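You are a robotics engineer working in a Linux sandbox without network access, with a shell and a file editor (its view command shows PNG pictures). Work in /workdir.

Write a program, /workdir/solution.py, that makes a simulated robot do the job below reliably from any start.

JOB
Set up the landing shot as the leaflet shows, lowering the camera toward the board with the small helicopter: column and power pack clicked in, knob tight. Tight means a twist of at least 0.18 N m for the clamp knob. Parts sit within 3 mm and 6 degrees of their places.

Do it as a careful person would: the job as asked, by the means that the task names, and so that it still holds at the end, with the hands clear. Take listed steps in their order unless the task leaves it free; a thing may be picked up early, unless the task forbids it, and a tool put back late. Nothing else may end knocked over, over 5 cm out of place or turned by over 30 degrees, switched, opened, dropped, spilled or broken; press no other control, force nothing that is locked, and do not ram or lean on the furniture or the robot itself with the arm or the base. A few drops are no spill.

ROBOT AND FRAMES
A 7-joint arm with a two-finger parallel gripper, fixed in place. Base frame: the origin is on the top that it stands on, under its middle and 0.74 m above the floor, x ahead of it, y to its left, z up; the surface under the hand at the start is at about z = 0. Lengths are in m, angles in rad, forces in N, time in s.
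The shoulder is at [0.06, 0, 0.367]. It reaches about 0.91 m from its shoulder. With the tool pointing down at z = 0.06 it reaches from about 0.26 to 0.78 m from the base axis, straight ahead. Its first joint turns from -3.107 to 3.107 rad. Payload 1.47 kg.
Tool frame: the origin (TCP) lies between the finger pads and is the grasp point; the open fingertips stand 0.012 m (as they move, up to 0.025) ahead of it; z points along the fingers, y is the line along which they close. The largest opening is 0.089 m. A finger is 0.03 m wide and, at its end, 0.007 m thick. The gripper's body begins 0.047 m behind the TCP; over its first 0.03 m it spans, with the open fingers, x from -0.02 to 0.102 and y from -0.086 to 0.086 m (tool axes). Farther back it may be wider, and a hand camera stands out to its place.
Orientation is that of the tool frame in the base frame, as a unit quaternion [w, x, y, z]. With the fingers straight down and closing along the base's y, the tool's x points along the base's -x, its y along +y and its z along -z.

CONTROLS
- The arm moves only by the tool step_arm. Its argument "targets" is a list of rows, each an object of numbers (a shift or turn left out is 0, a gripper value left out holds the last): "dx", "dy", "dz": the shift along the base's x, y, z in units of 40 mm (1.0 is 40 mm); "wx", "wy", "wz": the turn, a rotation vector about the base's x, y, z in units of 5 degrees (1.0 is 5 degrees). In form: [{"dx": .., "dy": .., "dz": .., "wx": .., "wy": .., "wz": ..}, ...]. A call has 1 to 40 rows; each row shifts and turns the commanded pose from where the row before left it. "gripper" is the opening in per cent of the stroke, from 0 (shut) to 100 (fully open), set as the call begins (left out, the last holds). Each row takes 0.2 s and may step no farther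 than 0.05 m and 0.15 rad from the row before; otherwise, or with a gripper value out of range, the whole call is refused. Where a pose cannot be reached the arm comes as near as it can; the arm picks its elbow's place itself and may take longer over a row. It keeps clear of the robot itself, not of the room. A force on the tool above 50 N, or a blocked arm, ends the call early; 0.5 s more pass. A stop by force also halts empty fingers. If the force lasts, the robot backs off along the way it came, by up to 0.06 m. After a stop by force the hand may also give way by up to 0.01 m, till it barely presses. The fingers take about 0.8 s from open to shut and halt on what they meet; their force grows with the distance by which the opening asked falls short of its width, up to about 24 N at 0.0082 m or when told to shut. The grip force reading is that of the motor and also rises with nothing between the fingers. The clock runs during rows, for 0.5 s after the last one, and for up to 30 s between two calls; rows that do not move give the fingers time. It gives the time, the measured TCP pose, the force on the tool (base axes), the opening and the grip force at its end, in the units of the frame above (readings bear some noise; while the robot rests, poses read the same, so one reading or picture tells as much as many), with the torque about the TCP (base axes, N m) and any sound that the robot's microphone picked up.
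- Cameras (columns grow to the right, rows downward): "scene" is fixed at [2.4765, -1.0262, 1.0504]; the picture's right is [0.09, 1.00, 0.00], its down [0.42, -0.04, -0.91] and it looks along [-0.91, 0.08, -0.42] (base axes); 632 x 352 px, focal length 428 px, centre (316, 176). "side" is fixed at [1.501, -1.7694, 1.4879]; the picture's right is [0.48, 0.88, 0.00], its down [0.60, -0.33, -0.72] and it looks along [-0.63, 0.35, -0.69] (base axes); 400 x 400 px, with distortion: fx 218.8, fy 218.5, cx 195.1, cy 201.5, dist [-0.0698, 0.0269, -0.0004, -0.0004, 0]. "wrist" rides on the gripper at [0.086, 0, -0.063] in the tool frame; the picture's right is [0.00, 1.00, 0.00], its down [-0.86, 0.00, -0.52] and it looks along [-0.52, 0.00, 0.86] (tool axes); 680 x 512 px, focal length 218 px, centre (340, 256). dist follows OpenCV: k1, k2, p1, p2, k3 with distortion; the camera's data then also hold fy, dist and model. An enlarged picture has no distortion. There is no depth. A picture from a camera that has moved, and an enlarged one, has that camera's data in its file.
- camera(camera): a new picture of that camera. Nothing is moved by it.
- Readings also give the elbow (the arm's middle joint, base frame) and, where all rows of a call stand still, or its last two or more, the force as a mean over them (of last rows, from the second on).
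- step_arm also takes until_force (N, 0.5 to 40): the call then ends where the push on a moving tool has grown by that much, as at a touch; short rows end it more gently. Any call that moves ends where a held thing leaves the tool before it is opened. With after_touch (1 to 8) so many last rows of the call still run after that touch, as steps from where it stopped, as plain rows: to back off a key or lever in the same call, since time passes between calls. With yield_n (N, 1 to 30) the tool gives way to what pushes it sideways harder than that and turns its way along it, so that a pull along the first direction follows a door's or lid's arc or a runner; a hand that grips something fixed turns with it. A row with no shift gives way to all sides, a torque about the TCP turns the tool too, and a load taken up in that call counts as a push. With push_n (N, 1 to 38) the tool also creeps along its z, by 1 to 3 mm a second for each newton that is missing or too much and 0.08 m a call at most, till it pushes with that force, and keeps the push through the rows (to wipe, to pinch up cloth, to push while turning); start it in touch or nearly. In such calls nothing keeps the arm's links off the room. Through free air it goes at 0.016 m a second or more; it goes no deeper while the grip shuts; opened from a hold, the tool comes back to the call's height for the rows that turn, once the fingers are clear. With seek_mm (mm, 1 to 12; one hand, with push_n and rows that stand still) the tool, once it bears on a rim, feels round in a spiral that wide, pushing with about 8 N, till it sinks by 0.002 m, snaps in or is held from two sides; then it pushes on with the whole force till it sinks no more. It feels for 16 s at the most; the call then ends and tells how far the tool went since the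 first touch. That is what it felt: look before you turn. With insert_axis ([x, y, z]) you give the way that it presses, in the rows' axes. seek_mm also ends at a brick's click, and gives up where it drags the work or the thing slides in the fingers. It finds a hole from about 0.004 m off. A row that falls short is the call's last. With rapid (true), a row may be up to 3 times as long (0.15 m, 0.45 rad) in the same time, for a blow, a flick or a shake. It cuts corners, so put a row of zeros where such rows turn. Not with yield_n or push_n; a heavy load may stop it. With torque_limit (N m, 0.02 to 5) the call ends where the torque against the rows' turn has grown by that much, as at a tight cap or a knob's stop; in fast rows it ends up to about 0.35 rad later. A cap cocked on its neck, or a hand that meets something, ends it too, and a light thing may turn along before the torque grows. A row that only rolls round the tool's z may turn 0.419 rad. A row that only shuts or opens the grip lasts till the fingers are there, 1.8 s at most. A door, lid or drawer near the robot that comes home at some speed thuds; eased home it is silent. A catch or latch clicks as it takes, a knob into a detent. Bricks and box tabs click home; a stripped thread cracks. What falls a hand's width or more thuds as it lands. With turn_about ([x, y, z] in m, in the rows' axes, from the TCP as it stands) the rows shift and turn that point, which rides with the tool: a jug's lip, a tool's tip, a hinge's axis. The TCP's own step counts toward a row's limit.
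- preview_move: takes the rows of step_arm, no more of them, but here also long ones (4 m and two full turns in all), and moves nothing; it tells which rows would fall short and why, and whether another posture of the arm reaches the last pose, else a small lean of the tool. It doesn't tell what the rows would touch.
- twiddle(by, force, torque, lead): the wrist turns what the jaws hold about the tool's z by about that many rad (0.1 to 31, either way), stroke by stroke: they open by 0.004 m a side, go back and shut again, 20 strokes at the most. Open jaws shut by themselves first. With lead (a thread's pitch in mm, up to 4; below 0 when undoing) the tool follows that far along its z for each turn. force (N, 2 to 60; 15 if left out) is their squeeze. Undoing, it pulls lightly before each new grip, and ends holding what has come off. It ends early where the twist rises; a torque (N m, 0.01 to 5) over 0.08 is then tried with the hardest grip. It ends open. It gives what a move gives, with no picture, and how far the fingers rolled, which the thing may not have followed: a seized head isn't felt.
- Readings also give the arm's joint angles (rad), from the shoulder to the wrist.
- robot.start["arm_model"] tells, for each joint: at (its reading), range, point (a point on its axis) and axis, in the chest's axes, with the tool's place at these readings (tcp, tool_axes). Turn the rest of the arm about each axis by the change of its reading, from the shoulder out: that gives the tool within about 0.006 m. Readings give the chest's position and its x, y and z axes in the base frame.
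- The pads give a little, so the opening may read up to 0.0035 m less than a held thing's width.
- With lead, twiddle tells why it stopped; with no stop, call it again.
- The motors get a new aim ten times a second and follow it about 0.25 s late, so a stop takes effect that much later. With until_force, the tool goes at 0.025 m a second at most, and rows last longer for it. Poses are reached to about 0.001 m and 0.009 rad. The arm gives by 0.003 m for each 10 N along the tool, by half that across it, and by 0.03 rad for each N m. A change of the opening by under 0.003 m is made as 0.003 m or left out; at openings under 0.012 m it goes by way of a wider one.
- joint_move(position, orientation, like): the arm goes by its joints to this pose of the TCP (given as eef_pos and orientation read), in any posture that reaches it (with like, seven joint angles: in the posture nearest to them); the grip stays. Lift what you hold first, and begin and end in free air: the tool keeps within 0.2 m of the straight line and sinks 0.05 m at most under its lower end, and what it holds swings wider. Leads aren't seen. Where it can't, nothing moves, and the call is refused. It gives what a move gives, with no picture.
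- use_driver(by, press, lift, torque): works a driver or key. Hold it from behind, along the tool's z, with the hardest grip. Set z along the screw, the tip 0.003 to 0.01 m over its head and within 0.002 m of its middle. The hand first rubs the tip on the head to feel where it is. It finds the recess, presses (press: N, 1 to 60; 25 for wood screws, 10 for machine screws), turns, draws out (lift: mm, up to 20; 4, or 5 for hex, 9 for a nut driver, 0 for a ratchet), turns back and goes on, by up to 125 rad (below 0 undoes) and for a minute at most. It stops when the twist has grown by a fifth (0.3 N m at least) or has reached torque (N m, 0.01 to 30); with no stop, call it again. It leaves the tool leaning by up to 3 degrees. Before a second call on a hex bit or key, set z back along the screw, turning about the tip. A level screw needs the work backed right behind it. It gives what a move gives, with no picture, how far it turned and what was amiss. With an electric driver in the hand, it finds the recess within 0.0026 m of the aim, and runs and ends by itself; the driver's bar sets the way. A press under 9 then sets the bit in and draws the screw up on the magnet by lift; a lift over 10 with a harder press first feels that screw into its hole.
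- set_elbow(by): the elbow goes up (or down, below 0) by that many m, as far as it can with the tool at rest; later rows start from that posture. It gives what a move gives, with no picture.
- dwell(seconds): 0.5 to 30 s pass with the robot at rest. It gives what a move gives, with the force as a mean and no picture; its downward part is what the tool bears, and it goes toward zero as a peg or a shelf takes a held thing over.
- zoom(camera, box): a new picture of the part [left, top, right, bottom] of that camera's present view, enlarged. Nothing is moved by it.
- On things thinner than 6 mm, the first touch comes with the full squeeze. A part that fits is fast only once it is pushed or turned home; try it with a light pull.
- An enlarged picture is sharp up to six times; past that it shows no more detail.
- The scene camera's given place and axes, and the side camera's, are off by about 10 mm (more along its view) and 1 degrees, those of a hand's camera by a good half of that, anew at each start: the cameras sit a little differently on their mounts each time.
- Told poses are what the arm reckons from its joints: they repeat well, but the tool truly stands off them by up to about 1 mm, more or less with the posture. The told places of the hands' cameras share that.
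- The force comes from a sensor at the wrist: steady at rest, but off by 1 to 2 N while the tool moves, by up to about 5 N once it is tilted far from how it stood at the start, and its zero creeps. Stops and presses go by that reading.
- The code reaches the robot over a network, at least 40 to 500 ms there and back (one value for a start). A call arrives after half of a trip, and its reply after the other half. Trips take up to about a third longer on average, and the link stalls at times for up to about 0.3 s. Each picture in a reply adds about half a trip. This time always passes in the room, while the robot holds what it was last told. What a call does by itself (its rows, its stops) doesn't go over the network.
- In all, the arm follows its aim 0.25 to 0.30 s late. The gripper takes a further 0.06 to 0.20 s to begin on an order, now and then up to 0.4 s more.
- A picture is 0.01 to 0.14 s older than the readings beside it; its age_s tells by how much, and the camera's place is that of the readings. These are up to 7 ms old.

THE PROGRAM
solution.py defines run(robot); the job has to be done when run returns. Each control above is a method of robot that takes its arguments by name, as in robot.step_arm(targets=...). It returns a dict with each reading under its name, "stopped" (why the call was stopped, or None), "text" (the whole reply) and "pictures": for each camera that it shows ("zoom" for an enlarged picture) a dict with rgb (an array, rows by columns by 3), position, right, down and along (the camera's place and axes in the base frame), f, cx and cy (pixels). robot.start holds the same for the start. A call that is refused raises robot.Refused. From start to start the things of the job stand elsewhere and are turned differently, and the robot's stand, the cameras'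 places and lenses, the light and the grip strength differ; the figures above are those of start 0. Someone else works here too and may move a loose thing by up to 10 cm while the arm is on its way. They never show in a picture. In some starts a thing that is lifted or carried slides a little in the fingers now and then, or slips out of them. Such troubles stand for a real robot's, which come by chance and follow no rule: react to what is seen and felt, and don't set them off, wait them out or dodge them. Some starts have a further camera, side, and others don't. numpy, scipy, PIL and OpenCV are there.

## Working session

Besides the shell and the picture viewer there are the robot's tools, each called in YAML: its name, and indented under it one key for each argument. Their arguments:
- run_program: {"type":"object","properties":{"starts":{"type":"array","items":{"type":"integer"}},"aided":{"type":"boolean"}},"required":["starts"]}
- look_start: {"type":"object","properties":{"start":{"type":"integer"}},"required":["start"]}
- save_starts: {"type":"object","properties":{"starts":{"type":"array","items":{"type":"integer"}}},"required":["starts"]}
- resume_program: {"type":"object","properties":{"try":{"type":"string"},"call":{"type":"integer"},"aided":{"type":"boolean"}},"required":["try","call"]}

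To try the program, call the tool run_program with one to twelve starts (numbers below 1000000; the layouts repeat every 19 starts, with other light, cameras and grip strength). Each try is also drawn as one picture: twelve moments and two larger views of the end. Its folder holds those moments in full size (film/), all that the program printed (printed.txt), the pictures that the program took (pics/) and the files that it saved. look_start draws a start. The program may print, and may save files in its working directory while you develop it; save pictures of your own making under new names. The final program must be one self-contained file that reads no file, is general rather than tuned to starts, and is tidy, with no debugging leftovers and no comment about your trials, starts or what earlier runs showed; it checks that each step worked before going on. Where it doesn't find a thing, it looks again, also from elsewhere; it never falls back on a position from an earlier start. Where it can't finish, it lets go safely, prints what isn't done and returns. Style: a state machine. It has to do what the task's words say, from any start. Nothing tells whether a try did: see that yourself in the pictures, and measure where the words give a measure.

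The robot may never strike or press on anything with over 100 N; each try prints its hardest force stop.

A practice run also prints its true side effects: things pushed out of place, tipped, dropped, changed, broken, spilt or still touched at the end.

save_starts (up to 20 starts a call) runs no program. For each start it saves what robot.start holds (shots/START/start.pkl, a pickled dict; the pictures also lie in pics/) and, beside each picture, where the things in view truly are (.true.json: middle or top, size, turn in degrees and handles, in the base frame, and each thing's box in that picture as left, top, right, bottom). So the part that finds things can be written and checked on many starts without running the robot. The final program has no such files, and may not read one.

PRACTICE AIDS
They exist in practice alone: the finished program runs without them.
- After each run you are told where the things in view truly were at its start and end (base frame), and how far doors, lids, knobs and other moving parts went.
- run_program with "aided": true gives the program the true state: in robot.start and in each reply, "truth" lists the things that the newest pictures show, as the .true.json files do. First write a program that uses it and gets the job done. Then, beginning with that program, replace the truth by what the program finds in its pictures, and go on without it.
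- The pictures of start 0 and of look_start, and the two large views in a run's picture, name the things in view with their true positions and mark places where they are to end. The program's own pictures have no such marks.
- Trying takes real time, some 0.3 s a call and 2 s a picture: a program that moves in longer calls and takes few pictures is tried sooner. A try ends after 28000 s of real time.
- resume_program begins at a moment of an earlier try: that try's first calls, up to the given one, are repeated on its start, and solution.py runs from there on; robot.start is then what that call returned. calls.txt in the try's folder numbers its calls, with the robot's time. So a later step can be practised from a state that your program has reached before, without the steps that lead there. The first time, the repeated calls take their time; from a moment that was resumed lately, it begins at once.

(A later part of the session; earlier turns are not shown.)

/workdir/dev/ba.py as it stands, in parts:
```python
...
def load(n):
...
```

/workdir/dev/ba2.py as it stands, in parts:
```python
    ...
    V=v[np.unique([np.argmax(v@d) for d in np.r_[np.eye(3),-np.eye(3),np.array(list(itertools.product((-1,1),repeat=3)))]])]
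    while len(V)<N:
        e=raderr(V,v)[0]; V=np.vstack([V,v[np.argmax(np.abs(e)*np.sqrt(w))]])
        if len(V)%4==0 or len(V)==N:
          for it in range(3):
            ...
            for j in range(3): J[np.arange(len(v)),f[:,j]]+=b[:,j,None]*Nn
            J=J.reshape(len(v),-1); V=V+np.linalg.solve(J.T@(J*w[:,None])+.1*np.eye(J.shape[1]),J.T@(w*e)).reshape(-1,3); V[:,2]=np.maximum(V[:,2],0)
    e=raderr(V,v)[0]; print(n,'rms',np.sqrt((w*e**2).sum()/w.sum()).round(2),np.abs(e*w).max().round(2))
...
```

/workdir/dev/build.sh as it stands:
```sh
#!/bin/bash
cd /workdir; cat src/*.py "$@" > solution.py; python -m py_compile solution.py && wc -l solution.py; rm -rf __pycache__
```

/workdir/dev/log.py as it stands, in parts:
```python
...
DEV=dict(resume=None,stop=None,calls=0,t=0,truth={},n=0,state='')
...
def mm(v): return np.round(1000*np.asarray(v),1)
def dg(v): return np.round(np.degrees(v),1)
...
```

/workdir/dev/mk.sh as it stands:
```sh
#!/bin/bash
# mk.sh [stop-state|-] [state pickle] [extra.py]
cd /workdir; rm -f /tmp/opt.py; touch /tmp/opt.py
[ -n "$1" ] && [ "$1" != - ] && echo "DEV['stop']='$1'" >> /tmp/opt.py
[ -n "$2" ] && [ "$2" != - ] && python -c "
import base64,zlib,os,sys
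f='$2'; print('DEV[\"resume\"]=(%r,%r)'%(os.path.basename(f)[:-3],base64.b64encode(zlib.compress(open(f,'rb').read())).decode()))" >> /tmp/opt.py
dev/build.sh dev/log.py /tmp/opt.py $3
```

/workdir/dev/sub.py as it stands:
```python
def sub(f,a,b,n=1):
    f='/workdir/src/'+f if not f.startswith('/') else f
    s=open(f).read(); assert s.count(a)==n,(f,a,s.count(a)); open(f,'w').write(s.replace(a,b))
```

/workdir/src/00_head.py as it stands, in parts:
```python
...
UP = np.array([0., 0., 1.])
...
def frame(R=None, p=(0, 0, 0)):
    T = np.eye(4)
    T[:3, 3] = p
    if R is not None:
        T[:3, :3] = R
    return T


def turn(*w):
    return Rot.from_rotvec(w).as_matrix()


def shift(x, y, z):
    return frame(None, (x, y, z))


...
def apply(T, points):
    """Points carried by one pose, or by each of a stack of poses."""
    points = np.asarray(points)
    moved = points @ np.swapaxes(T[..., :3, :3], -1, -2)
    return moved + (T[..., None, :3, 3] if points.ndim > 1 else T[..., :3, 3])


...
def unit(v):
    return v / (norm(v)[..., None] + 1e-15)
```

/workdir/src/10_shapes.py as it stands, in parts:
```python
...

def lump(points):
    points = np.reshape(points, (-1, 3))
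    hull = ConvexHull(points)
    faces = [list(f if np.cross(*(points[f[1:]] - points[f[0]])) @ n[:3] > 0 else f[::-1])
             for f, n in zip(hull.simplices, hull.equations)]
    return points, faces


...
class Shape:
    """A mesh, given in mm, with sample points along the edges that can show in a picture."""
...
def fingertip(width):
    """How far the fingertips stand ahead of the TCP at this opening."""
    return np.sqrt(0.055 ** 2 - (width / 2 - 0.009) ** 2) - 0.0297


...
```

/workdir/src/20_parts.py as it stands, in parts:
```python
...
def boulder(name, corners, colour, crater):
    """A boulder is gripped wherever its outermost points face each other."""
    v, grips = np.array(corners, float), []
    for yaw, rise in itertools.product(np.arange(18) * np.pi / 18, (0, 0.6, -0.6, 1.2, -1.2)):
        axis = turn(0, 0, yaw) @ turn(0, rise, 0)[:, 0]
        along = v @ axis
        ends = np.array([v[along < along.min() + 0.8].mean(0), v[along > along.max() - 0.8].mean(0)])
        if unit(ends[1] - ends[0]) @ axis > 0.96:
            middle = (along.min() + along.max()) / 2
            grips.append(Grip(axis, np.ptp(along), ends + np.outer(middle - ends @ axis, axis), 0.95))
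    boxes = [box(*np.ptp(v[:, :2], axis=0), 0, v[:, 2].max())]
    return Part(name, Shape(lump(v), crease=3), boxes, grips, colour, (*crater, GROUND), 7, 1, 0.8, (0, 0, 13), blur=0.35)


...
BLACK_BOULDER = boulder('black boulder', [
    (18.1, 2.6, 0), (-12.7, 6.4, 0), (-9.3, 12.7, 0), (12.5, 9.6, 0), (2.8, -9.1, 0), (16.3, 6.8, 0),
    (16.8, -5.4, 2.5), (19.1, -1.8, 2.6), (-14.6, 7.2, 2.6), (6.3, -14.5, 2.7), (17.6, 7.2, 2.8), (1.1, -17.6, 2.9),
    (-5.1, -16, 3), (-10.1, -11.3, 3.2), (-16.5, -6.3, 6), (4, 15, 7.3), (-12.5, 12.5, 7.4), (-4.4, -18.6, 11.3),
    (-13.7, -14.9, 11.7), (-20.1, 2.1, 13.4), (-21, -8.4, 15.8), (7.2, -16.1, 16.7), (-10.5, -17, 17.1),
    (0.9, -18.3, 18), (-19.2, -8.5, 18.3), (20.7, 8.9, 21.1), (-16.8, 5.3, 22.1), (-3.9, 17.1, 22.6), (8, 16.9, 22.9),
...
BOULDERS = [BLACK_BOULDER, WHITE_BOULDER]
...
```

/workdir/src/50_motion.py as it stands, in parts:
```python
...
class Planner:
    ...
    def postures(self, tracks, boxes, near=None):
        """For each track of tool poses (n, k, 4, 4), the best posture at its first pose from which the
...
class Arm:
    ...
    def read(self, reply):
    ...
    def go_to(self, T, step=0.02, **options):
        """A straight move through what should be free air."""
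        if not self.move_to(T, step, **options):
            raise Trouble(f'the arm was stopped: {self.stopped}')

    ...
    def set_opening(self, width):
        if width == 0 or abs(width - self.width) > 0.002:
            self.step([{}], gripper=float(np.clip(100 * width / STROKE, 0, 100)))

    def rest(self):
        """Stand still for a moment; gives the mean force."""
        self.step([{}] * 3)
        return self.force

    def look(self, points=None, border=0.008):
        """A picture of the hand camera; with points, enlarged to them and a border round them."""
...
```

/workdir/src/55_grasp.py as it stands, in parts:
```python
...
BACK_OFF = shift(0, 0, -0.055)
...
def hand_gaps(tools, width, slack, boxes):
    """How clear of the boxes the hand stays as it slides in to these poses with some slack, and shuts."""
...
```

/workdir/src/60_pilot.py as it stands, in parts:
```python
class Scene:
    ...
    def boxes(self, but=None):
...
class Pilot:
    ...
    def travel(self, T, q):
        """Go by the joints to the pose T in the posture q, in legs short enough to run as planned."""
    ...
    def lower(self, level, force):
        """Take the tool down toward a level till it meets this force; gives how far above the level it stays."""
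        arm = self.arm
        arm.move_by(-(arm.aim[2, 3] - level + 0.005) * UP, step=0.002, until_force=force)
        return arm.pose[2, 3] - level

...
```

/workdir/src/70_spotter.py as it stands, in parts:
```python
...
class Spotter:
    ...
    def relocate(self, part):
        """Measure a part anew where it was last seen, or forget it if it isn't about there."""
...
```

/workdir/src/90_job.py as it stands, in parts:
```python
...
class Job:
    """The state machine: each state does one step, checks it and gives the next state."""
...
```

View /workdir/pics/m.png

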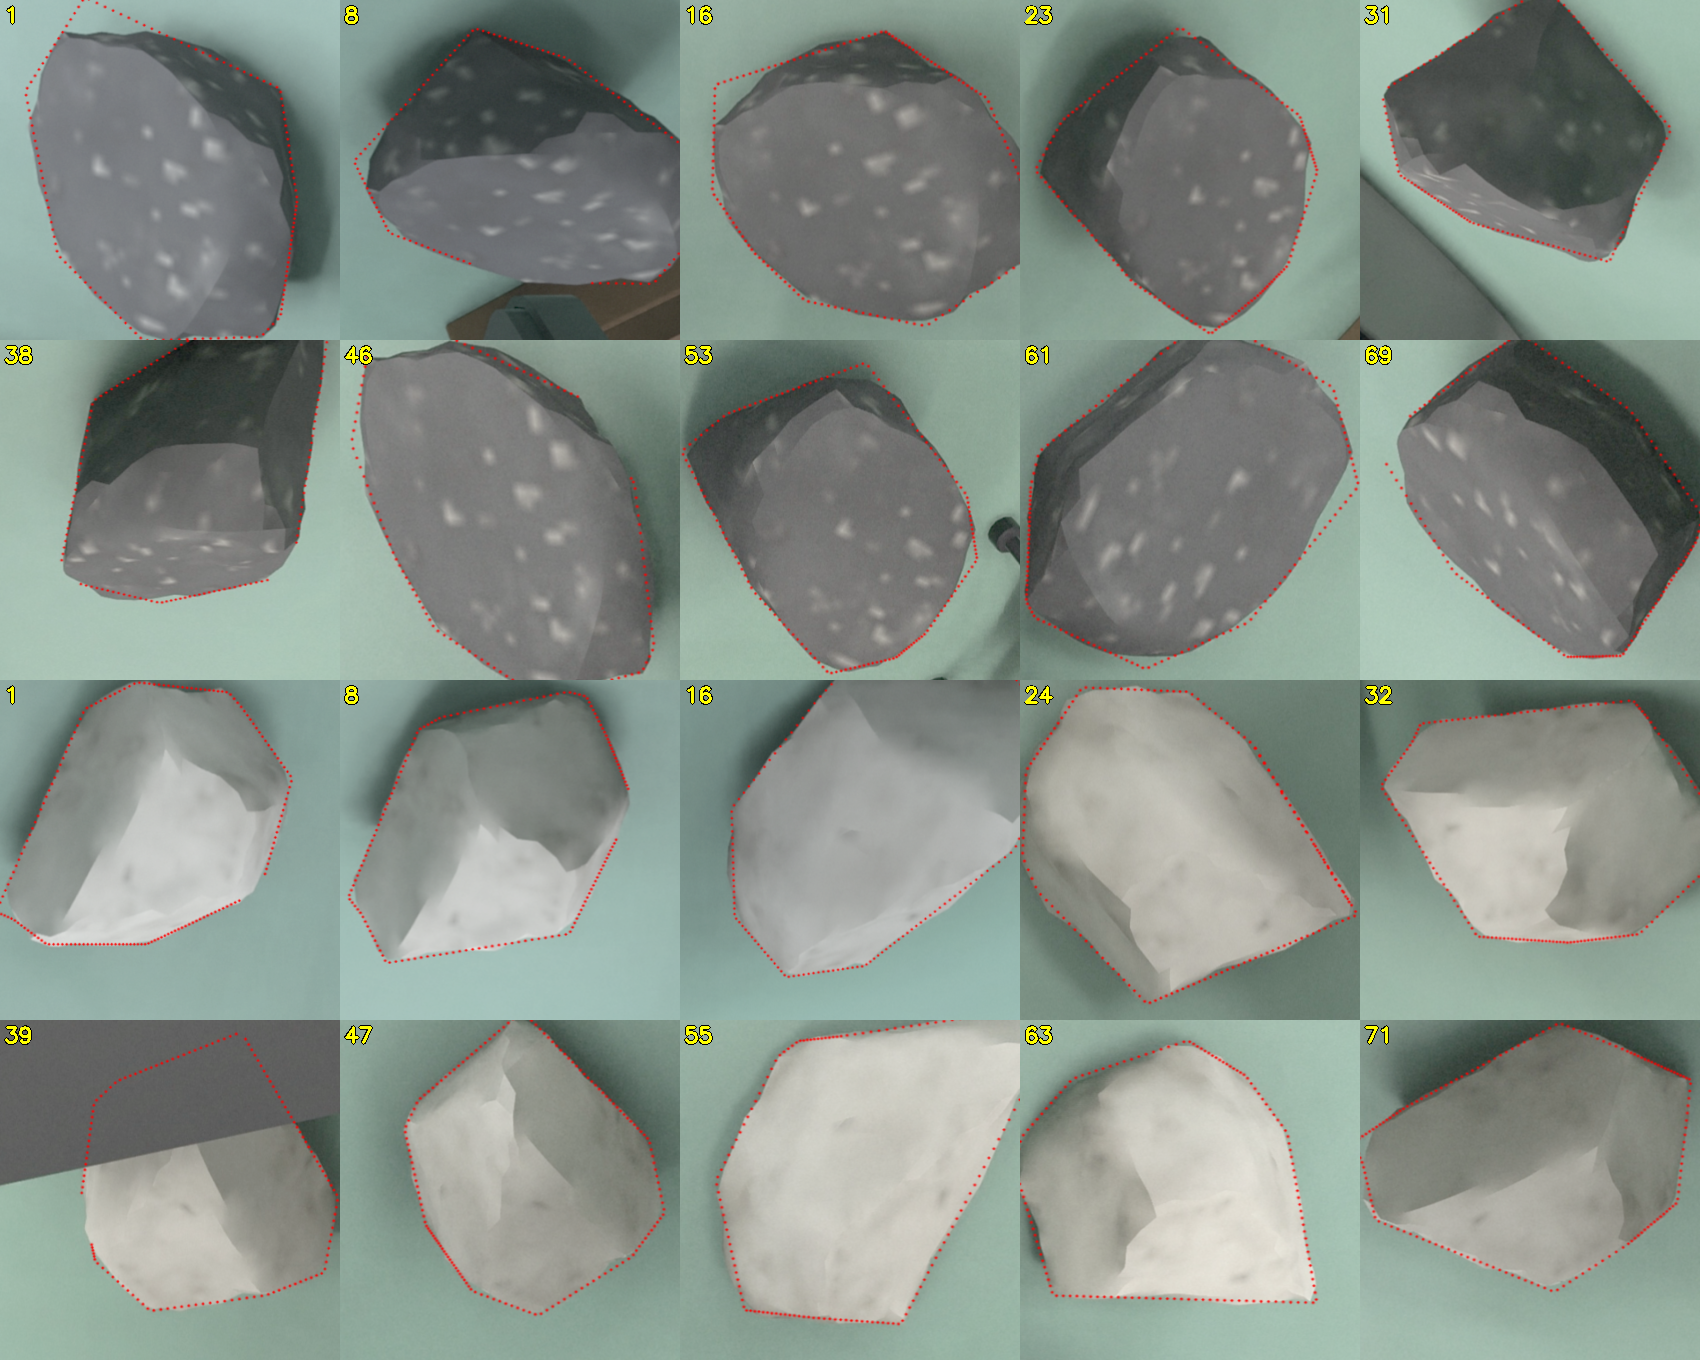

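```bash
cd /workdir && sed -i 's/if len(V)%4==0 or len(V)==N:/if len(V)>=N-16 and len(V)%4==0:/; s/e=raderr(V,v)\[0\]; V=np.vstack/V=V[np.unique(star(V,POW))]; e=raderr(V,v)[0]; e[used]=0; used.append(np.argmax(np.abs(e)*np.sqrt(w))); V=np.vstack/; s/    while len(V)<N:/    used=[]\n    while len(V)<N:/; s/+.1\*np.eye/+.3*np.eye/' dev/ba2.py; for a in "56 0.6" "56 0.8" "56 1" "72 0.75"; do echo $a; timeout 200 python dev/ba2.py $a |awk 'NR%8==1||NR%8==7||NR%8==0'; done
```

```text
56 0.6
black rms 0.15 0.47
1.2 10390 med 0.113 in .3 0.92 [-21.2 -18.9   0. ] [20.6 17.5 30.4]
56
white rms 0.19 0.58
1.2 10678 med 0.134 in .3 0.85 [-20.7 -19.1   0. ] [21.4 17.4 31. ]
56
56 0.8
black rms 0.15 0.39
1.2 10385 med 0.11 in .3 0.92 [-21.2 -19.    0. ] [20.6 17.5 30.6]
56
white rms 0.18 0.7
1.2 10633 med 0.131 in .3 0.86 [-20.8 -19.1   0. ] [21.6 17.4 30.7]
56
56 1
black rms 0.15 0.42
1.2 10473 med 0.113 in .3 0.92 [-21.3 -18.8   0.1] [20.6 17.5 30.6]
56
white rms 0.18 0.56
1.2 10883 med 0.133 in .3 0.85 [-20.8 -19.    0. ] [21.4 17.3 30.8]
56
72 0.75
black rms 0.12 0.32
1.2 10322 med 0.099 in .3 0.94 [-21.3 -18.8   0. ] [20.6 17.4 30.6]
72
white rms 0.18 0.62
1.2 10760 med 0.127 in .3 0.87 [-20.7 -19.1   0. ] [21.5 17.3 30.7]
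72
```

```bash
cd /workdir && python dev/ba2.py 56 1 >/dev/null; python - <<'E'
__name__='x'
exec(open('/workdir/dev/ba.py').read())
R=pickle.load(open('/workdir/dev/boulders1.pkl','rb'))
np.set_printoptions(precision=1,linewidth=250)
for n in R:
    v=pickle.load(open(f'/workdir/dev/dense_{n}.pkl','rb'))[0]
    for zmin in (-1,8):
        P=v[v[:,2]>zmin]; print(n,zmin); yaws=np.arange(0,180,7.5); print('     ',' '.join('%4d'%y for y in yaws))
        for rise in ((-60,-45,-30,-20,-10,-5,0,5,10,20,30,45,60,75,90) if zmin<0 else (-20,-10,-5,0,5,10,20)):
            a=np.radians(rise); D=np.c_[np.cos(np.radians(yaws))*np.cos(a),np.sin(np.radians(yaws))*np.cos(a),np.full(len(yaws),np.sin(a))]
            print('%5d'%rise,' '.join('%4.1f'%w for w in np.ptp(P@D.T,axis=0)))
E
```

```text
black -1
         0    7   15   22   30   37   45   52   60   67   75   82   90   97  105  112  120  127  135  142  150  157  165  172
  -60 36.9 36.4 35.6 35.3 34.6 33.6 32.4 31.2 31.3 31.9 32.4 33.1 34.5 35.8 37.2 38.6 39.6 40.5 41.1 41.5 41.6 41.4 40.9 40.3
  -45 40.8 40.6 40.6 40.1 39.2 37.9 36.4 34.8 34.5 34.3 33.9 34.8 36.3 37.5 38.9 39.9 40.8 41.7 42.6 43.1 43.2 43.0 42.4 41.4
  -30 42.9 43.3 43.2 42.8 41.7 40.2 38.7 37.0 36.1 35.6 34.9 34.7 36.2 37.6 38.8 39.6 40.5 41.1 41.7 42.3 42.3 42.3 42.4 42.8
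  -20 43.2 43.6 43.7 43.3 42.6 41.3 39.4 37.4 35.9 35.4 34.7 34.0 35.1 36.4 37.7 38.5 38.8 39.4 40.1 40.5 41.1 41.7 42.1 42.6
  -10 42.1 42.9 43.6 43.7 43.6 42.8 41.2 39.5 37.7 36.8 35.7 34.6 34.7 34.7 35.7 36.3 36.7 36.9 37.7 38.5 39.4 40.2 40.9 41.7
   -5 41.3 42.8 44.1 44.8 44.8 44.0 42.4 40.6 38.8 37.8 36.7 35.5 35.5 35.6 35.4 35.1 35.4 35.4 36.2 37.3 38.2 39.2 39.9 40.9
    0 41.8 43.7 44.9 45.7 45.6 44.8 43.2 41.3 39.6 38.5 37.5 36.2 36.3 36.2 36.0 35.4 34.6 33.7 34.7 36.0 37.1 38.0 38.7 39.8
    5 42.6 44.3 45.4 46.2 46.1 45.3 43.7 41.8 40.1 38.9 38.0 37.2 37.3 37.1 36.7 36.0 34.7 33.4 33.6 35.1 36.7 38.3 39.3 40.2
   10 43.1 44.7 45.7 46.3 46.3 45.5 43.9 42.0 40.3 39.1 38.6 38.3 38.3 38.1 37.8 37.0 35.8 34.4 34.6 36.4 38.0 39.2 40.1 41.1
   20 43.6 44.7 45.4 45.5 45.5 44.7 43.3 41.7 40.4 40.4 40.6 40.4 40.1 40.0 39.8 39.2 38.1 36.6 36.9 38.5 40.0 40.9 41.6 42.1
   30 42.9 43.6 44.4 44.6 44.2 43.5 42.2 41.8 41.5 41.3 41.5 41.4 41.0 40.9 40.8 40.3 39.4 38.3 38.5 39.7 40.7 41.6 42.0 42.5
   45 40.9 40.8 41.1 41.2 41.3 41.7 41.9 41.7 41.5 41.1 41.0 40.8 40.7 40.3 40.4 40.1 39.4 38.8 39.1 39.8 40.1 40.5 40.9 41.0
   60 39.3 38.6 39.1 39.5 39.6 39.8 39.7 39.7 39.7 39.7 39.5 39.1 38.8 38.5 38.1 37.4 37.2 36.7 37.0 37.5 37.8 37.8 37.8 37.5
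   75 35.9 35.5 35.6 35.7 35.8 36.0 36.0 36.0 35.9 35.9 35.9 35.7 35.4 35.0 34.7 34.3 33.9 33.4 33.3 33.3 33.2 33.1 32.9 32.7
   90 30.5 30.5 30.5 30.5 30.5 30.5 30.5 30.5 30.5 30.5 30.5 30.5 30.5 30.5 30.5 30.5 30.5 30.5 30.5 30.5 30.5 30.5 30.5 30.5
black 8
         0    7   15   22   30   37   45   52   60   67   75   82   90   97  105  112  120  127  135  142  150  157  165  172
  -20 41.0 41.7 42.1 42.0 41.4 40.3 38.6 36.9 35.7 35.0 34.1 33.3 33.6 34.8 35.8 36.5 36.6 37.0 38.2 39.5 40.8 41.6 42.1 42.6
  -10 41.4 42.4 43.2 43.6 43.6 42.8 41.2 39.5 37.7 36.8 35.7 34.6 34.7 34.7 35.2 35.7 35.7 35.6 36.9 38.2 39.3 40.2 40.9 41.7
   -5 41.2 42.8 44.1 44.8 44.8 44.0 42.4 40.6 38.8 37.8 36.7 35.5 35.5 35.6 35.4 35.0 34.9 34.6 35.9 37.2 38.2 39.2 39.9 40.9
    0 41.8 43.7 44.9 45.7 45.6 44.8 43.2 41.3 39.6 38.5 37.5 36.2 36.3 36.2 36.0 35.4 34.6 33.5 34.6 36.0 37.1 38.0 38.7 39.8
    5 42.6 44.3 45.4 46.2 46.1 45.3 43.7 41.8 40.1 38.9 38.0 37.1 37.3 37.1 36.7 36.0 34.7 33.4 33.6 35.0 36.3 37.6 38.3 39.7
   10 43.1 44.7 45.7 46.3 46.3 45.5 43.9 42.0 40.3 39.1 38.3 38.0 38.1 37.9 37.6 36.7 35.4 33.7 33.9 35.5 36.8 37.8 38.4 40.0
   20 43.6 44.7 45.4 45.5 45.5 44.7 43.3 41.7 40.3 39.2 39.1 39.0 38.8 38.7 38.4 37.6 36.1 34.8 34.8 36.1 37.4 38.1 38.6 39.6
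white -1
         0    7   15   22   30   37   45   52   60   67   75   82   90   97  105  112  120  127  135  142  150  157  165  172
  -60 41.3 40.3 39.0 37.4 35.9 35.1 35.0 35.1 35.3 35.6 35.7 35.6 35.4 35.1 36.2 37.2 38.1 38.9 39.5 40.0 40.3 40.4 40.1 39.6
  -45 45.2 43.8 41.9 39.7 37.0 34.6 34.3 34.6 35.1 35.5 35.7 35.7 35.4 34.8 35.9 37.4 38.7 40.0 41.2 42.0 42.5 42.6 42.2 41.5
  -30 46.0 44.3 42.0 39.3 36.6 34.8 34.6 34.3 34.4 34.8 35.1 35.0 34.5 33.8 34.7 36.4 38.7 40.6 41.8 42.6 42.8 42.5 41.8 41.0
  -20 44.8 43.0 40.7 38.0 36.9 37.1 36.9 36.1 35.5 35.7 35.9 35.9 35.3 34.5 35.9 37.8 39.8 41.5 42.8 43.5 43.8 43.5 42.5 40.9
  -10 43.7 41.6 39.2 37.7 38.3 38.8 38.8 38.7 37.9 37.0 36.7 36.7 36.2 36.6 38.2 39.6 41.6 42.9 43.8 44.5 44.4 44.0 43.0 41.5
   -5 42.7 40.8 38.5 38.1 38.8 39.4 39.6 39.5 38.8 37.6 36.9 36.7 36.4 37.4 39.1 40.4 42.2 43.5 44.4 44.7 44.9 44.4 43.6 42.5
    0 41.8 40.1 37.7 38.4 39.4 40.0 40.2 40.1 39.4 38.0 37.2 36.5 36.3 37.9 39.6 41.0 42.7 44.0 44.8 45.1 45.3 45.1 44.5 43.4
    5 41.2 39.4 37.2 38.7 40.0 40.7 40.8 40.6 39.7 38.3 37.3 36.3 36.2 38.1 40.0 41.3 43.0 44.3 45.1 45.6 45.7 45.8 45.2 44.1
   10 40.4 38.6 37.1 39.1 40.4 41.0 41.2 40.9 40.0 38.5 37.0 35.9 35.9 38.2 40.2 41.4 43.0 44.3 45.4 46.2 46.6 46.7 46.2 45.0
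   20 38.7 37.2 37.9 39.2 40.2 41.0 41.2 40.8 39.8 38.2 36.7 35.3 35.6 37.6 39.6 42.0 43.8 45.3 46.4 47.3 47.9 48.0 47.4 46.3
   30 39.9 38.6 38.1 39.2 40.2 40.8 40.8 40.4 39.5 38.1 36.3 34.9 36.1 38.7 41.1 43.1 44.7 46.0 47.0 47.9 48.4 48.3 47.9 47.2
   45 40.6 39.6 38.4 38.4 39.2 39.7 39.7 39.3 38.5 37.3 35.7 35.2 37.3 39.6 41.5 43.1 44.2 44.9 45.7 46.5 46.8 46.9 46.7 46.2
   60 38.9 38.0 37.1 36.9 36.8 36.5 36.2 35.9 35.3 34.5 34.3 34.6 36.2 37.8 39.2 40.3 41.1 41.6 42.2 42.8 43.0 42.9 42.5 42.0
   75 34.9 34.3 33.7 33.4 33.2 32.9 32.6 32.3 32.0 31.9 31.8 32.2 32.8 33.4 34.1 34.7 35.1 35.6 35.9 36.2 36.4 36.3 36.1 35.7
   90 30.8 30.8 30.8 30.8 30.8 30.8 30.8 30.8 30.8 30.8 30.8 30.8 30.8 30.8 30.8 30.8 30.8 30.8 30.8 30.8 30.8 30.8 30.8 30.8
white 8
         0    7   15   22   30   37   45   52   60   67   75   82   90   97  105  112  120  127  135  142  150  157  165  172
  -20 41.4 39.8 38.1 36.7 36.9 37.1 36.9 36.1 35.4 35.2 35.0 34.9 34.1 34.4 35.9 37.8 39.8 41.4 42.6 43.2 43.4 43.2 42.3 40.6
  -10 41.3 39.3 37.5 37.7 38.3 38.8 38.8 38.1 37.4 36.9 36.6 36.2 35.6 36.6 38.2 39.6 41.6 42.9 43.8 44.5 44.4 44.0 43.0 41.3
   -5 40.8 38.8 37.4 38.1 38.8 39.4 39.4 38.7 37.9 37.3 36.9 36.5 36.0 37.4 39.1 40.4 42.2 43.5 44.4 44.7 44.9 44.4 43.3 41.8
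    0 40.3 38.3 37.1 38.4 39.4 39.9 39.8 39.1 38.3 37.6 37.0 36.5 36.2 37.9 39.6 41.0 42.7 44.0 44.8 45.1 45.2 44.7 43.8 42.3
    5 39.9 37.9 37.2 38.5 39.7 40.3 40.1 39.3 38.4 37.5 36.9 36.3 36.2 38.1 40.0 41.3 43.0 44.3 45.1 45.5 45.4 44.8 43.9 42.6
   10 39.4 37.5 37.0 38.6 39.8 40.3 40.1 39.3 38.5 37.4 36.6 35.9 35.9 38.2 40.2 41.4 43.0 44.2 45.1 45.7 45.6 45.0 44.2 43.1
   20 38.4 36.9 36.6 38.0 39.0 39.4 39.3 38.5 37.7 36.7 36.2 35.3 35.6 37.6 39.6 41.0 42.6 44.1 44.9 45.6 45.6 44.9 44.3 43.1
```

```bash
cd /workdir && python - <<'E'
__name__='x'
exec(open('/workdir/dev/ba.py').read())
R=pickle.load(open('/workdir/dev/boulders1.pkl','rb'))
np.set_printoptions(precision=0,linewidth=250)
from scipy.optimize import minimize
for n in R:
    v=R[n]; print(n)
    ax=lambda a:np.array([np.cos(a[0])*np.cos(a[1]),np.sin(a[0])*np.cos(a[1]),np.sin(a[1])])
    found=[]
    for y in np.arange(0,np.pi,.26):
        for r in np.arange(-1.4,1.5,.26):
            a=minimize(lambda a:np.ptp(v@ax(a)),[y,r],method='Nelder-Mead',options=dict(initial_simplex=[[y,r],[y+.03,r],[y,r+.03]])).x; d=ax(a)
            for f in found:
                if abs(f[0]@d)>.997: f[1]+=1; break
            else: found.append([d,1])
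    for d,c in found:
        if d[1]<0: d=-d
        al=v@d; u=unit(np.cross(UP,d)); w=np.cross(d,u)
        print('  yaw %.0f rise %.0f w %.1f n %d'%(np.degrees(np.arctan2(d[1],d[0])),np.degrees(np.arcsin(d[2])),np.ptp(al),c),np.c_[v@u,v@w][al<al.min()+.6].round().tolist(),'|',np.c_[v@u,v@w][al>al.max()-.6].round().tolist())
E
```

```text
black
  yaw 10 rise -90 w 30.6 n 73 [[6.0, 11.0]] | [[-3.0, 19.0], [-6.0, 17.0], [-12.0, -8.0], [-17.0, -2.0], [9.0, 8.0]]
  yaw 133 rise 5 w 32.5 n 26 [[-8.0, 29.0], [-10.0, 2.0], [3.0, 25.0], [0.0, 27.0], [-11.0, 2.0], [8.0, 22.0]] | [[0.0, 24.0], [7.0, 7.0], [9.0, 20.0], [-8.0, 22.0]]
  yaw 43 rise -69 w 29.1 n 33 [[-1.0, 23.0], [16.0, 9.0], [5.0, -13.0], [9.0, -12.0], [-15.0, 2.0], [16.0, -1.0], [6.0, 20.0], [-15.0, 21.0], [-17.0, 9.0], [-8.0, -8.0]] | [[-13.0, 13.0]]
  yaw 82 rise -15 w 33.6 n 20 [[7.0, 11.0], [-0.0, 12.0]] | [[4.0, 26.0], [11.0, 4.0], [-6.0, 5.0], [-8.0, 26.0], [-5.0, 3.0], [6.0, 24.0]]
  yaw 81 rise -30 w 34.3 n 2 [[-8.0, 13.0], [6.0, 5.0], [3.0, 8.0], [-1.0, 6.0]] | [[12.0, 6.0], [-5.0, 8.0], [-5.0, 6.0]]
  yaw 57 rise -17 w 35.7 n 1 [[10.0, 11.0], [-2.0, 10.0], [1.0, 8.0], [3.0, 11.0], [5.0, 9.0]] | [[-12.0, 29.0], [-0.0, 6.0], [0.0, 27.0], [-14.0, 10.0], [-0.0, 4.0]]
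  yaw 81 rise -36 w 34.3 n 1 [[-8.0, 10.0], [6.0, 2.0], [-8.0, 7.0], [4.0, 5.0], [-1.0, 3.0]] | [[12.0, 7.0], [-5.0, 9.0], [-5.0, 7.0]]
white
  yaw 10 rise 90 w 30.8 n 62 [[-10.0, -18.0], [4.0, -15.0], [-3.0, 3.0], [11.0, -4.0], [10.0, -7.0], [9.0, -11.0]] | [[-7.0, -2.0]]
  yaw 45 rise -38 w 32.8 n 14 [[4.0, 2.0], [6.0, 22.0], [-7.0, 20.0]] | [[5.0, 16.0], [-6.0, 11.0], [-6.0, 9.0], [1.0, 9.0], [-1.0, 10.0]]
  yaw 13 rise 8 w 36.7 n 8 [[18.0, 16.0], [16.0, 7.0], [-8.0, 3.0], [-7.0, 11.0]] | [[-3.0, 1.0], [11.0, 11.0], [-3.0, 2.0]]
  yaw 12 rise 22 w 36.9 n 11 [[15.0, 10.0], [-8.0, 6.0], [14.0, 6.0]] | [[8.0, 15.0], [11.0, 6.0], [5.0, 15.0]]
  yaw 78 rise 84 w 30.6 n 20 [[-17.0, 9.0], [10.0, 13.0], [-14.0, 10.0], [2.0, 4.0]] | [[-5.0, 8.0], [6.0, 3.0]]
  yaw 60 rise -28 w 33.9 n 2 [[8.0, 6.0], [-9.0, 17.0], [-6.0, 22.0], [-7.0, -0.0]] | [[0.0, 14.0]]
  yaw 100 rise -25 w 33.5 n 19 [[0.0, -0.0], [-1.0, 16.0]] | [[-7.0, 13.0], [17.0, 10.0], [14.0, 19.0], [15.0, 6.0]]
  yaw 81 rise 35 w 34.1 n 8 [[-6.0, 18.0], [11.0, 8.0], [10.0, 13.0], [-1.0, 17.0]] | [[-12.0, 11.0], [8.0, 17.0], [8.0, 16.0]]
  yaw 84 rise 24 w 34.2 n 9 [[-5.0, 16.0], [-0.0, 15.0]] | [[-13.0, 15.0], [-15.0, 6.0], [8.0, 21.0], [8.0, 20.0]]
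  yaw 88 rise 18 w 34.2 n 3 [[-4.0, 14.0], [1.0, 14.0]] | [[-3.0, 1.0], [-16.0, 9.0], [7.0, 23.0], [17.0, 7.0], [17.0, 22.0], [7.0, 22.0], [-15.0, 5.0], [19.0, 9.0]]
```

```bash
cd /workdir && python - <<'E'
import pickle,textwrap,re,numpy as np
exec(open('dev/sub.py').read())
R=pickle.load(open('dev/boulders1.pkl','rb'))
s=open('src/20_parts.py').read()
def fmt(V):
    V=V[np.lexsort((V[:,0],V[:,2]))]
    t=' '.join('(%g,_%g,_%g),'%tuple(p+0.) for p in V)[:-1]
    return '\n'.join('    '+l.replace('_',' ') for l in textwrap.wrap(t,115))
for n in R:
    s=re.sub(r"(boulder\('%s boulder', \[\n).*?(\], ')"%n,lambda m:m.group(1)+fmt(R[n])+m.group(2),s,flags=re.S)
open('src/20_parts.py','w').write(s)
sub('10_shapes.py','''def lump(points):
    points = np.reshape(points, (-1, 3))
    hull = ConvexHull(points)
    faces = [list(f if np.cross(*(points[f[1:]] - points[f[0]])) @ n[:3] > 0 else f[::-1])
''','''def lump(points, core=None):
    """The convex hull of points, or with a core the solid round it that has them all for corners."""
    points = np.reshape(points, (-1, 3))
    hull = ConvexHull(points if core is None else unit(points - core))
    faces = [list(f if np.cross(*(hull.points[f[1:]] - hull.points[f[0]])) @ n[:3] > 0 else f[::-1])
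''')
sub('20_parts.py',"Shape(lump(v), crease=3)","Shape(lump(v, core=(0, 0, 14)), crease=3)")
sub('20_parts.py',", blur=0.35)",")")
E
ls runs/023_start1 | grep -E "^s0[0-9]*_(choose|approach)" | head; cat > dev/e5.py <<'E'
def choose(self):
    arm,pilot,scene=self.arm,self.pilot,self.scene
    def tr(p):
        v=arm.look(apply(scene.parts[p],p.shape.v),0.02); t=DEV['truth'][p]; return np.r_[1000*np.array(t['centre']),t['yaw'],t['tilt']]
    for p in BOULDERS:
        DEV['state']='try_'+p.name[:5]
        for yaw in np.radians(np.arange(0,180,15)+(8 if p is BLACK_BOULDER else 0)):
            T=scene.parts[p]; ax=turn(0,0,yaw)[:,0]; u=np.cross(UP,ax)
            P=p.shape.points[p.shape.points[:,2]>0.009]; al=P@ax; w=np.ptp(al)
            uc=(P[al<al.min()+.001]@u).mean()/2+(P[al>al.max()-.001]@u).mean()/2
            c=ax*(al.min()+al.max())/2+u*uc+UP*(0.0095+fingertip(w))
            tools=np.array([T@frame(np.column_stack([np.cross(s*ax,-UP),s*ax,-UP]),c) for s in (1,-1)])
            q,cost=self.grasps[p].postures(tools,scene.boxes(p),0.03,near=arm.q)
            if np.isinf(cost.min()) or hand_gaps(tools[cost.argmin()][None],w,0.012,scene.boxes(p))[0]<0.001: print(p.name,dg(yaw),'skip'); continue
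            tool=tools[cost.argmin()]; arm.set_opening(w+0.012); pilot.travel(tool@BACK_OFF,q[cost.argmin()])
            a=tr(p); arm.go_to(tool,0.01); arm.set_opening(0); got=arm.width; F=arm.force[2]
            arm.go_to(shift(0,0,.03)@tool); arm.rest(); scene.parts[p]=shift(0,0,.03)@T; b=tr(p); got2=arm.width; scene.parts[p]=T
            left=pilot.lower(tool[2,3],3); arm.set_opening(w+0.012); arm.go_to(tool@BACK_OFF,0.01); d=tr(p)
            print(p.name[:5],dg(yaw),'w',mm(w),mm(got),mm(got2),'F',F,'held',b-a-[0,0,30,0,0],'left',mm(left),'after',d-a)
            t=DEV['truth'][p]
            if t['tilt']>3: break
            self.spotter.relocate(p)
            if p not in scene.parts: print('lost'); break
    raise Halt
Job.choose=choose
E
```

```text
s032_approach_black-boulder.pk
s032_choose_.pk
s056_approach_white-boulder.pk
s056_choose_black-boulder.pk
s085_approach_helicopter.pk
s085_choose_white-boulder.pk
```

```bash
cd /workdir && dev/mk.sh - runs/023_start1/s085_choose_white-boulder.pk dev/e5.py; sed -n 80,92p runs/023_start1/calls.txt | cut -c1-150
```

```text
1942 solution.py
80 108.6 s joint_move
81 108.7 s zoom
82 110.2 s joint_move
83 114.7 s joint_move
84 115.8 s joint_move
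85 115.8 s zoom
86 117.7 s joint_move
87 119.5 s joint_move
88 119.5 s camera
89 119.7 s zoom
90 121.1 s step_arm
91 121.1 s zoom
92 121.7 s preview_move
```

```bash
cd /workdir && tail -2 runs/023_start1/calls.txt; grep -c . runs/023_start1/calls.txt; grep -i refus runs/023_start1/calls.txt
```

```text
331 616.8 s zoom
332 617.0 s zoom
332
```

resume_program:
  try: "023_start1"
  call: 85
  aided: true

```text
start 1: the program ran to its end; ended at 5838 s after 4435 calls; force stops 0; side effects: none; picture: runs/025_start1/film.png
truly, at the start (base frame, m): black boulder middle [0.238, 0.651, 0.015], turned -82.0 degrees; white boulder middle [0.068, 0.678, 0.015], turned -50.0 degrees; small helicopter middle [0.314, 0.625, 0.035], turned 100.0 degrees; camera bracket middle [0.365, 0.145, 0.009], turned -6.0 degrees; ring lamp middle [0.271, 0.205, 0.017], turned -102.0 degrees; descent camera middle [0.089, 0.302, 0.038], turned -51.0 degrees; column middle [0.098, 0.536, 0.015], turned 54.0 degrees; power pack middle [0.477, 0.21, 0.01], turned -63.0 degrees; camera rig leaflet middle [0.542, 0.511, 0.133], turned -97.0 degrees
truly, at the end (base frame, m): black boulder middle [0.262, 0.512, 0.033], turned -80.0 degrees; white boulder middle [0.33, 0.353, 0.038], turned 109.0 degrees; small helicopter middle [0.314, 0.625, 0.035], turned 100.0 degrees; camera bracket middle [0.365, 0.145, 0.009], turned -6.0 degrees; ring lamp middle [0.271, 0.205, 0.017], turned -102.0 degrees; descent camera middle [0.089, 0.302, 0.038], turned -51.0 degrees; column middle [0.098, 0.536, 0.015], turned 54.0 degrees; camera rig leaflet middle [0.542, 0.511, 0.133], turned -97.0 degrees
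5 held [-1. -3. -3. -7.  4.] left 3.5 after [ 0. -2.  0. -8.  0.]
white 15.0 w 37.0 36.4 36.4 F -1.13 held [-1.  0.  0.  0.  0.] left -0.1 after [0. 0. 0. 0. 0.]
white 30.0 w 39.5 36.7 36.7 F -1.16 held [-1. -1.  1.  1.  2.] left -0.8 after [-1.  0.  0.  1.  2.]
choose: the arm was stopped: stopped in row 2: the held thing left the tool; the commanded pose is now the measured one
black 8.0 w 43.7 43.7 43.7 F -1.01 held [0. 0. 0. 0. 1.] left -0.2 after [0. 0. 0. 0. 1.]
black 23.0 w 45.3 44.8 44.8 F -1.28 held [ 0. -1.  1. -1.  1.] left -0.3 after [ 0. -1.  0. -1.  0.]
black 38.0 w 44.1 43.7 43.1 F -1.12 held [-1.  0.  0.  0.  0.] left -0.3 after [ 0.  1.  0. -1.  0.]
black 53.0 w 40.7 38.9 38.9 F -1.23 held [ 0. -1.  0. -1.  1.] left 0.2 after [ 0. -1.  0. -2.  1.]
black 68.0 w 38.5 36.7 36.7 F -1.23 held [1. 0. 0. 0. 0.] left -0.5 after [ 1.  1.  0.  0. -1.]
black 83.0 w 36.0 34.4 34.4 F -1.28 held [0. 0. 0. 0. 0.] left -0.4 after [0. 0. 0. 0. 0.]
black 98.0 w 36.2 34.7 34.7 F -0.86 held [-1. -1.  0.  0. -1.] left -0.1 after [-1.  0.  0.  0. -1.]
black 113.0 w 35.2 34.7 34.7 F -1.17 held [0. 0. 0. 0. 0.] left -0.2 after [1. 0. 0. 0. 0.]
black 128.0 w 33.2 32.5 32.5 F -1.2 held [0. 0. 0. 0. 0.] left -0.3 after [0. 0. 0. 0. 0.]
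black 143.0 w 36.0 33.6 33.6 F -1.19 held [-1. -1.  0.  1.  1.] left -0.1 after [-1.  0.  0.  1.  0.]
black 158.0 w 38.0 36.4 36.4 F -1.3 held [ 0.  0.  0. -1.  0.] left -0.4 after [ 0.  0.  0. -1.  0.]
black 173.0 w 39.3 38.9 38.9 F -1.37 held [1. 0. 0. 1. 1.] left -0.7 after [1. 0. 0. 1. 0.]
white 0.0 w 40.3 39.5 39.5 F -1.33 held [ 0.  0. -1.  0.  0.] left -0.3 after [0. 0. 0. 0. 0.]
white 15.0 w 37.0 36.4 36.4 F -1.25 held [-1.  0.  0.  0.  1.] left 0.1 after [-1.  0.  0.  0.  0.]
white 30.0 w 39.5 36.1 36.1 F -1.13 held [-1.  0.  0.  1.  1.] left -0.2 after [-1.  0.  0.  0.  0.]
white 45.0 w 39.7 35.6 34.4 F -0.06 held [-2. -1. -2.  3.  6.] left 3.5 after [0. 0. 0. 2. 0.]
white 60.0 w 37.6 35.6 35.3 F -1.39 held [-1.  0.  0.  0.  1.] left 0.0 after [0. 0. 0. 0. 0.]
white 75.0 w 36.8 33.9 30.0 F -1.16 held [  0.   0.  -3. -11.   0.] left 2.1 after [  1.   0.   0. -11.   0.]
white 90.0 w 35.5 31.6 31.6 F -1.08 held [-1. -1.  0.  3.  0.] left 0.1 after [-1.  0.  0.  3.  0.]
white 105.0 w 39.5 33.6 33.6 F -1.18 held [ 1. -2.  0.  8.  0.] left 0.1 after [ 1. -1.  0.  8.  0.]
white 120.0 w 42.9 40.0 23.5 F 2.26 held [ 32.  16. -25.   2.  91.] left -4.5 after [ 36.  10.   5. 148.  91.]
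halted
end t 5837.5 calls 4520 cpu 145 troubles 21
```

```bash
cd /workdir && grep -E "^(black|white) " runs/025_start1/printed.txt | python -c "
import sys,re,collections,numpy as np
D=collections.defaultdict(list)
for l in sys.stdin:
    n=[float(x) for x in re.findall(r'-?\d+\.?\d*',l)]
    if len(n)==16: D[l[:5],n[0]].append(n[1:])
np.set_printoptions(precision=1,suppress=True,linewidth=200)
for k in sorted(D):
    a=np.array(D[k]); print(k,len(a),'w',a[0,0],a[:,1].min(),a[:,1].max(),'held',np.abs(a[:,4:9]).mean(0),np.abs(a[:,4:9]).max(0))
"; grep -v -E "^(black|white) " runs/025_start1/printed.txt | sort | uniq -c; grep -B3 -A1 "choose:" runs/025_start1/printed.txt | head -30; rm -rf runs/025_start1/pics runs/025_start1/v*
```

```text
('black', 8.0) 22 w 43.7 43.7 43.7 held [0.2 0.3 0.1 0.3 0.2] [1. 1. 1. 1. 1.]
('black', 23.0) 22 w 45.3 44.8 45.1 held [0.4 0.5 0.2 0.  0.2] [1. 1. 1. 1. 1.]
('black', 38.0) 22 w 44.1 43.1 43.7 held [0.3 0.4 0.3 0.3 0. ] [1. 1. 1. 1. 1.]
('black', 53.0) 22 w 40.7 38.9 39.5 held [0.3 0.3 0.2 0.2 0.1] [1. 1. 1. 1. 1.]
('black', 68.0) 22 w 38.5 36.7 37.2 held [0.2 0.2 0.3 0.3 0. ] [2. 1. 1. 1. 1.]
('black', 83.0) 22 w 36.0 34.4 34.4 held [0.  0.4 0.2 0.3 0. ] [1. 1. 1. 1. 0.]
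('black', 98.0) 22 w 36.2 34.7 34.7 held [0.7 0.4 0.1 0.3 0. ] [1. 1. 1. 1. 1.]
('black', 113.0) 22 w 35.2 34.7 34.7 held [0.4 0.3 0.2 0.  0. ] [1. 1. 1. 1. 0.]
('black', 128.0) 22 w 33.2 32.5 32.8 held [0.3 0.5 0.2 0.2 0. ] [1. 1. 1. 1. 1.]
('black', 143.0) 22 w 36.0 33.3 33.6 held [0.4 0.7 0.1 0.6 0.1] [1. 1. 1. 1. 1.]
('black', 158.0) 22 w 38.0 36.1 36.4 held [0.4 0.3 0.2 0.5 0.1] [1. 1. 1. 2. 1.]
('black', 173.0) 22 w 39.3 38.4 39.2 held [0.2 0.5 0.1 0.5 0.4] [1. 1. 1. 2. 1.]
('white', 0.0) 22 w 40.3 33.6 40.0 held [1.2 1.1 0.9 2.4 1.8] [4. 4. 3. 7. 5.]
('white', 15.0) 22 w 37.0 36.4 36.7 held [0.5 0.2 0.2 0.3 0.4] [1. 1. 1. 1. 1.]
('white', 30.0) 22 w 39.5 35.6 36.7 held [1.  0.8 0.4 0.8 0.7] [2. 2. 1. 3. 3.]
('white', 45.0) 2 w 39.7 35.6 36.1 held [1.5 1.5 3.  2.5 4.5] [2. 2. 4. 3. 6.]
('white', 60.0) 2 w 37.6 35.6 36.1 held [1.  0.  0.  0.5 0.5] [1. 0. 0. 1. 1.]
('white', 75.0) 2 w 36.8 33.9 34.4 held [ 0.   0.5  3.5 12.   1. ] [ 0.  1.  4. 13.  2.]
('white', 90.0) 2 w 35.5 31.6 31.6 held [1. 1. 0. 3. 0.] [1. 1. 0. 3. 0.]
('white', 105.0) 2 w 39.5 33.6 33.6 held [1.  1.  0.5 7.5 0.5] [1. 2. 1. 8. 1.]
('white', 120.0) 1 w 42.9 40.0 40.0 held [32. 16. 25.  2. 91.] [32. 16. 25.  2. 91.]
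     21 choose: the arm was stopped: stopped in row 2: the held thing left the tool; the commanded pose is now the measured one
      1 end t 5837.5 calls 4520 cpu 145 troubles 21
      1 halted
white 0.0 w 40.3 37.5 36.4 F 1.15 held [-3. -1. -2. -6.  4.] left 2.7 after [-1. -1.  0. -8.  0.]
white 15.0 w 37.0 36.4 36.4 F -0.05 held [-1.  1.  0.  0.  0.] left -0.3 after [-1.  1.  0. -1.  0.]
white 30.0 w 39.5 36.4 36.4 F -0.18 held [0. 1. 1. 1. 1.] left -0.6 after [1. 1. 0. 1. 0.]
choose: the arm was stopped: stopped in row 2: the held thing left the tool; the commanded pose is now the measured one
black 8.0 w 43.7 43.7 43.7 F 0.04 held [0. 0. 0. 0. 0.] left -0.2 after [ 0. -1.  0.  0.  0.]
--
white 0.0 w 40.3 40.0 40.0 F 0.12 held [-1.  0.  0. -1.  0.] left 0.3 after [ 0. -1.  0. -1.  0.]
white 15.0 w 37.0 36.4 36.4 F 0.14 held [0. 0. 0. 0. 0.] left -0.1 after [0. 1. 0. 0. 0.]
white 30.0 w 39.5 36.1 36.1 F -0.19 held [0. 1. 0. 0. 0.] left 0.2 after [0. 1. 0. 0. 0.]
choose: the arm was stopped: stopped in row 2: the held thing left the tool; the commanded pose is now the measured one
black 8.0 w 43.7 43.7 43.7 F 0.05 held [0. 0. 0. 0. 0.] left -0.4 after [1. 1. 0. 0. 0.]
--
white 0.0 w 40.3 38.9 36.4 F 1.39 held [-1.  2. -3. -6.  4.] left 3.7 after [-1.  1.  0. -8.  0.]
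white 15.0 w 37.0 36.4 36.4 F -0.24 held [ 0.  0.  0. -1.  0.] left -0.1 after [ 0.  0.  0. -1.  0.]
white 30.0 w 39.5 36.4 36.4 F -0.4 held [-1.  2.  0.  0.  0.] left -0.6 after [-1.  1.  0.  0.  0.]
choose: the arm was stopped: stopped in row 2: the held thing left the tool; the commanded pose is now the measured one
black 8.0 w 43.7 43.7 43.7 F -0.36 held [ 0. -1.  0.  1.  0.] left -0.4 after [ 0. -1.  0.  1.  0.]
--
white 0.0 w 40.3 39.5 39.5 F -0.34 held [0. 1. 0. 0. 0.] left -0.2 after [1. 2. 0. 0. 0.]
white 15.0 w 37.0 36.7 36.7 F -0.34 held [ 0.  0.  0. -1.  0.] left -0.5 after [ 0.  0.  0. -1.  0.]
white 30.0 w 39.5 36.4 36.4 F -0.6 held [0. 2. 0. 1. 0.] left -0.1 after [0. 2. 0. 1. 0.]
choose: the arm was stopped: stopped in row 2: the held thing left the tool; the commanded pose is now the measured one
black 8.0 w 43.7 43.7 43.7 F -0.53 held [ 1. -1.  0.  0.  0.] left -0.0 after [1. 0. 0. 0. 0.]
--
white 0.0 w 40.3 38.1 36.4 F 0.99 held [-2.  2. -2. -5.  4.] left 2.8 after [-1.  3.  0. -7.  0.]
white 15.0 w 37.0 36.7 36.4 F -0.5 held [0. 0. 1. 0. 1.] left -0.0 after [0. 0. 0. 0. 0.]
white 30.0 w 39.5 36.4 36.4 F -0.24 held [0. 1. 0. 0. 0.] left 0.0 after [0. 1. 0. 0. 0.]
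choose: the arm was stopped: stopped in row 2: the held thing left the tool; the commanded pose is now the measured one
black 8.0 w 43.7 43.7 43.7 F -0.45 held [ 0. -1.  0.  0.  0.] left 0.1 after [0. 0. 0. 0. 0.]
--
```

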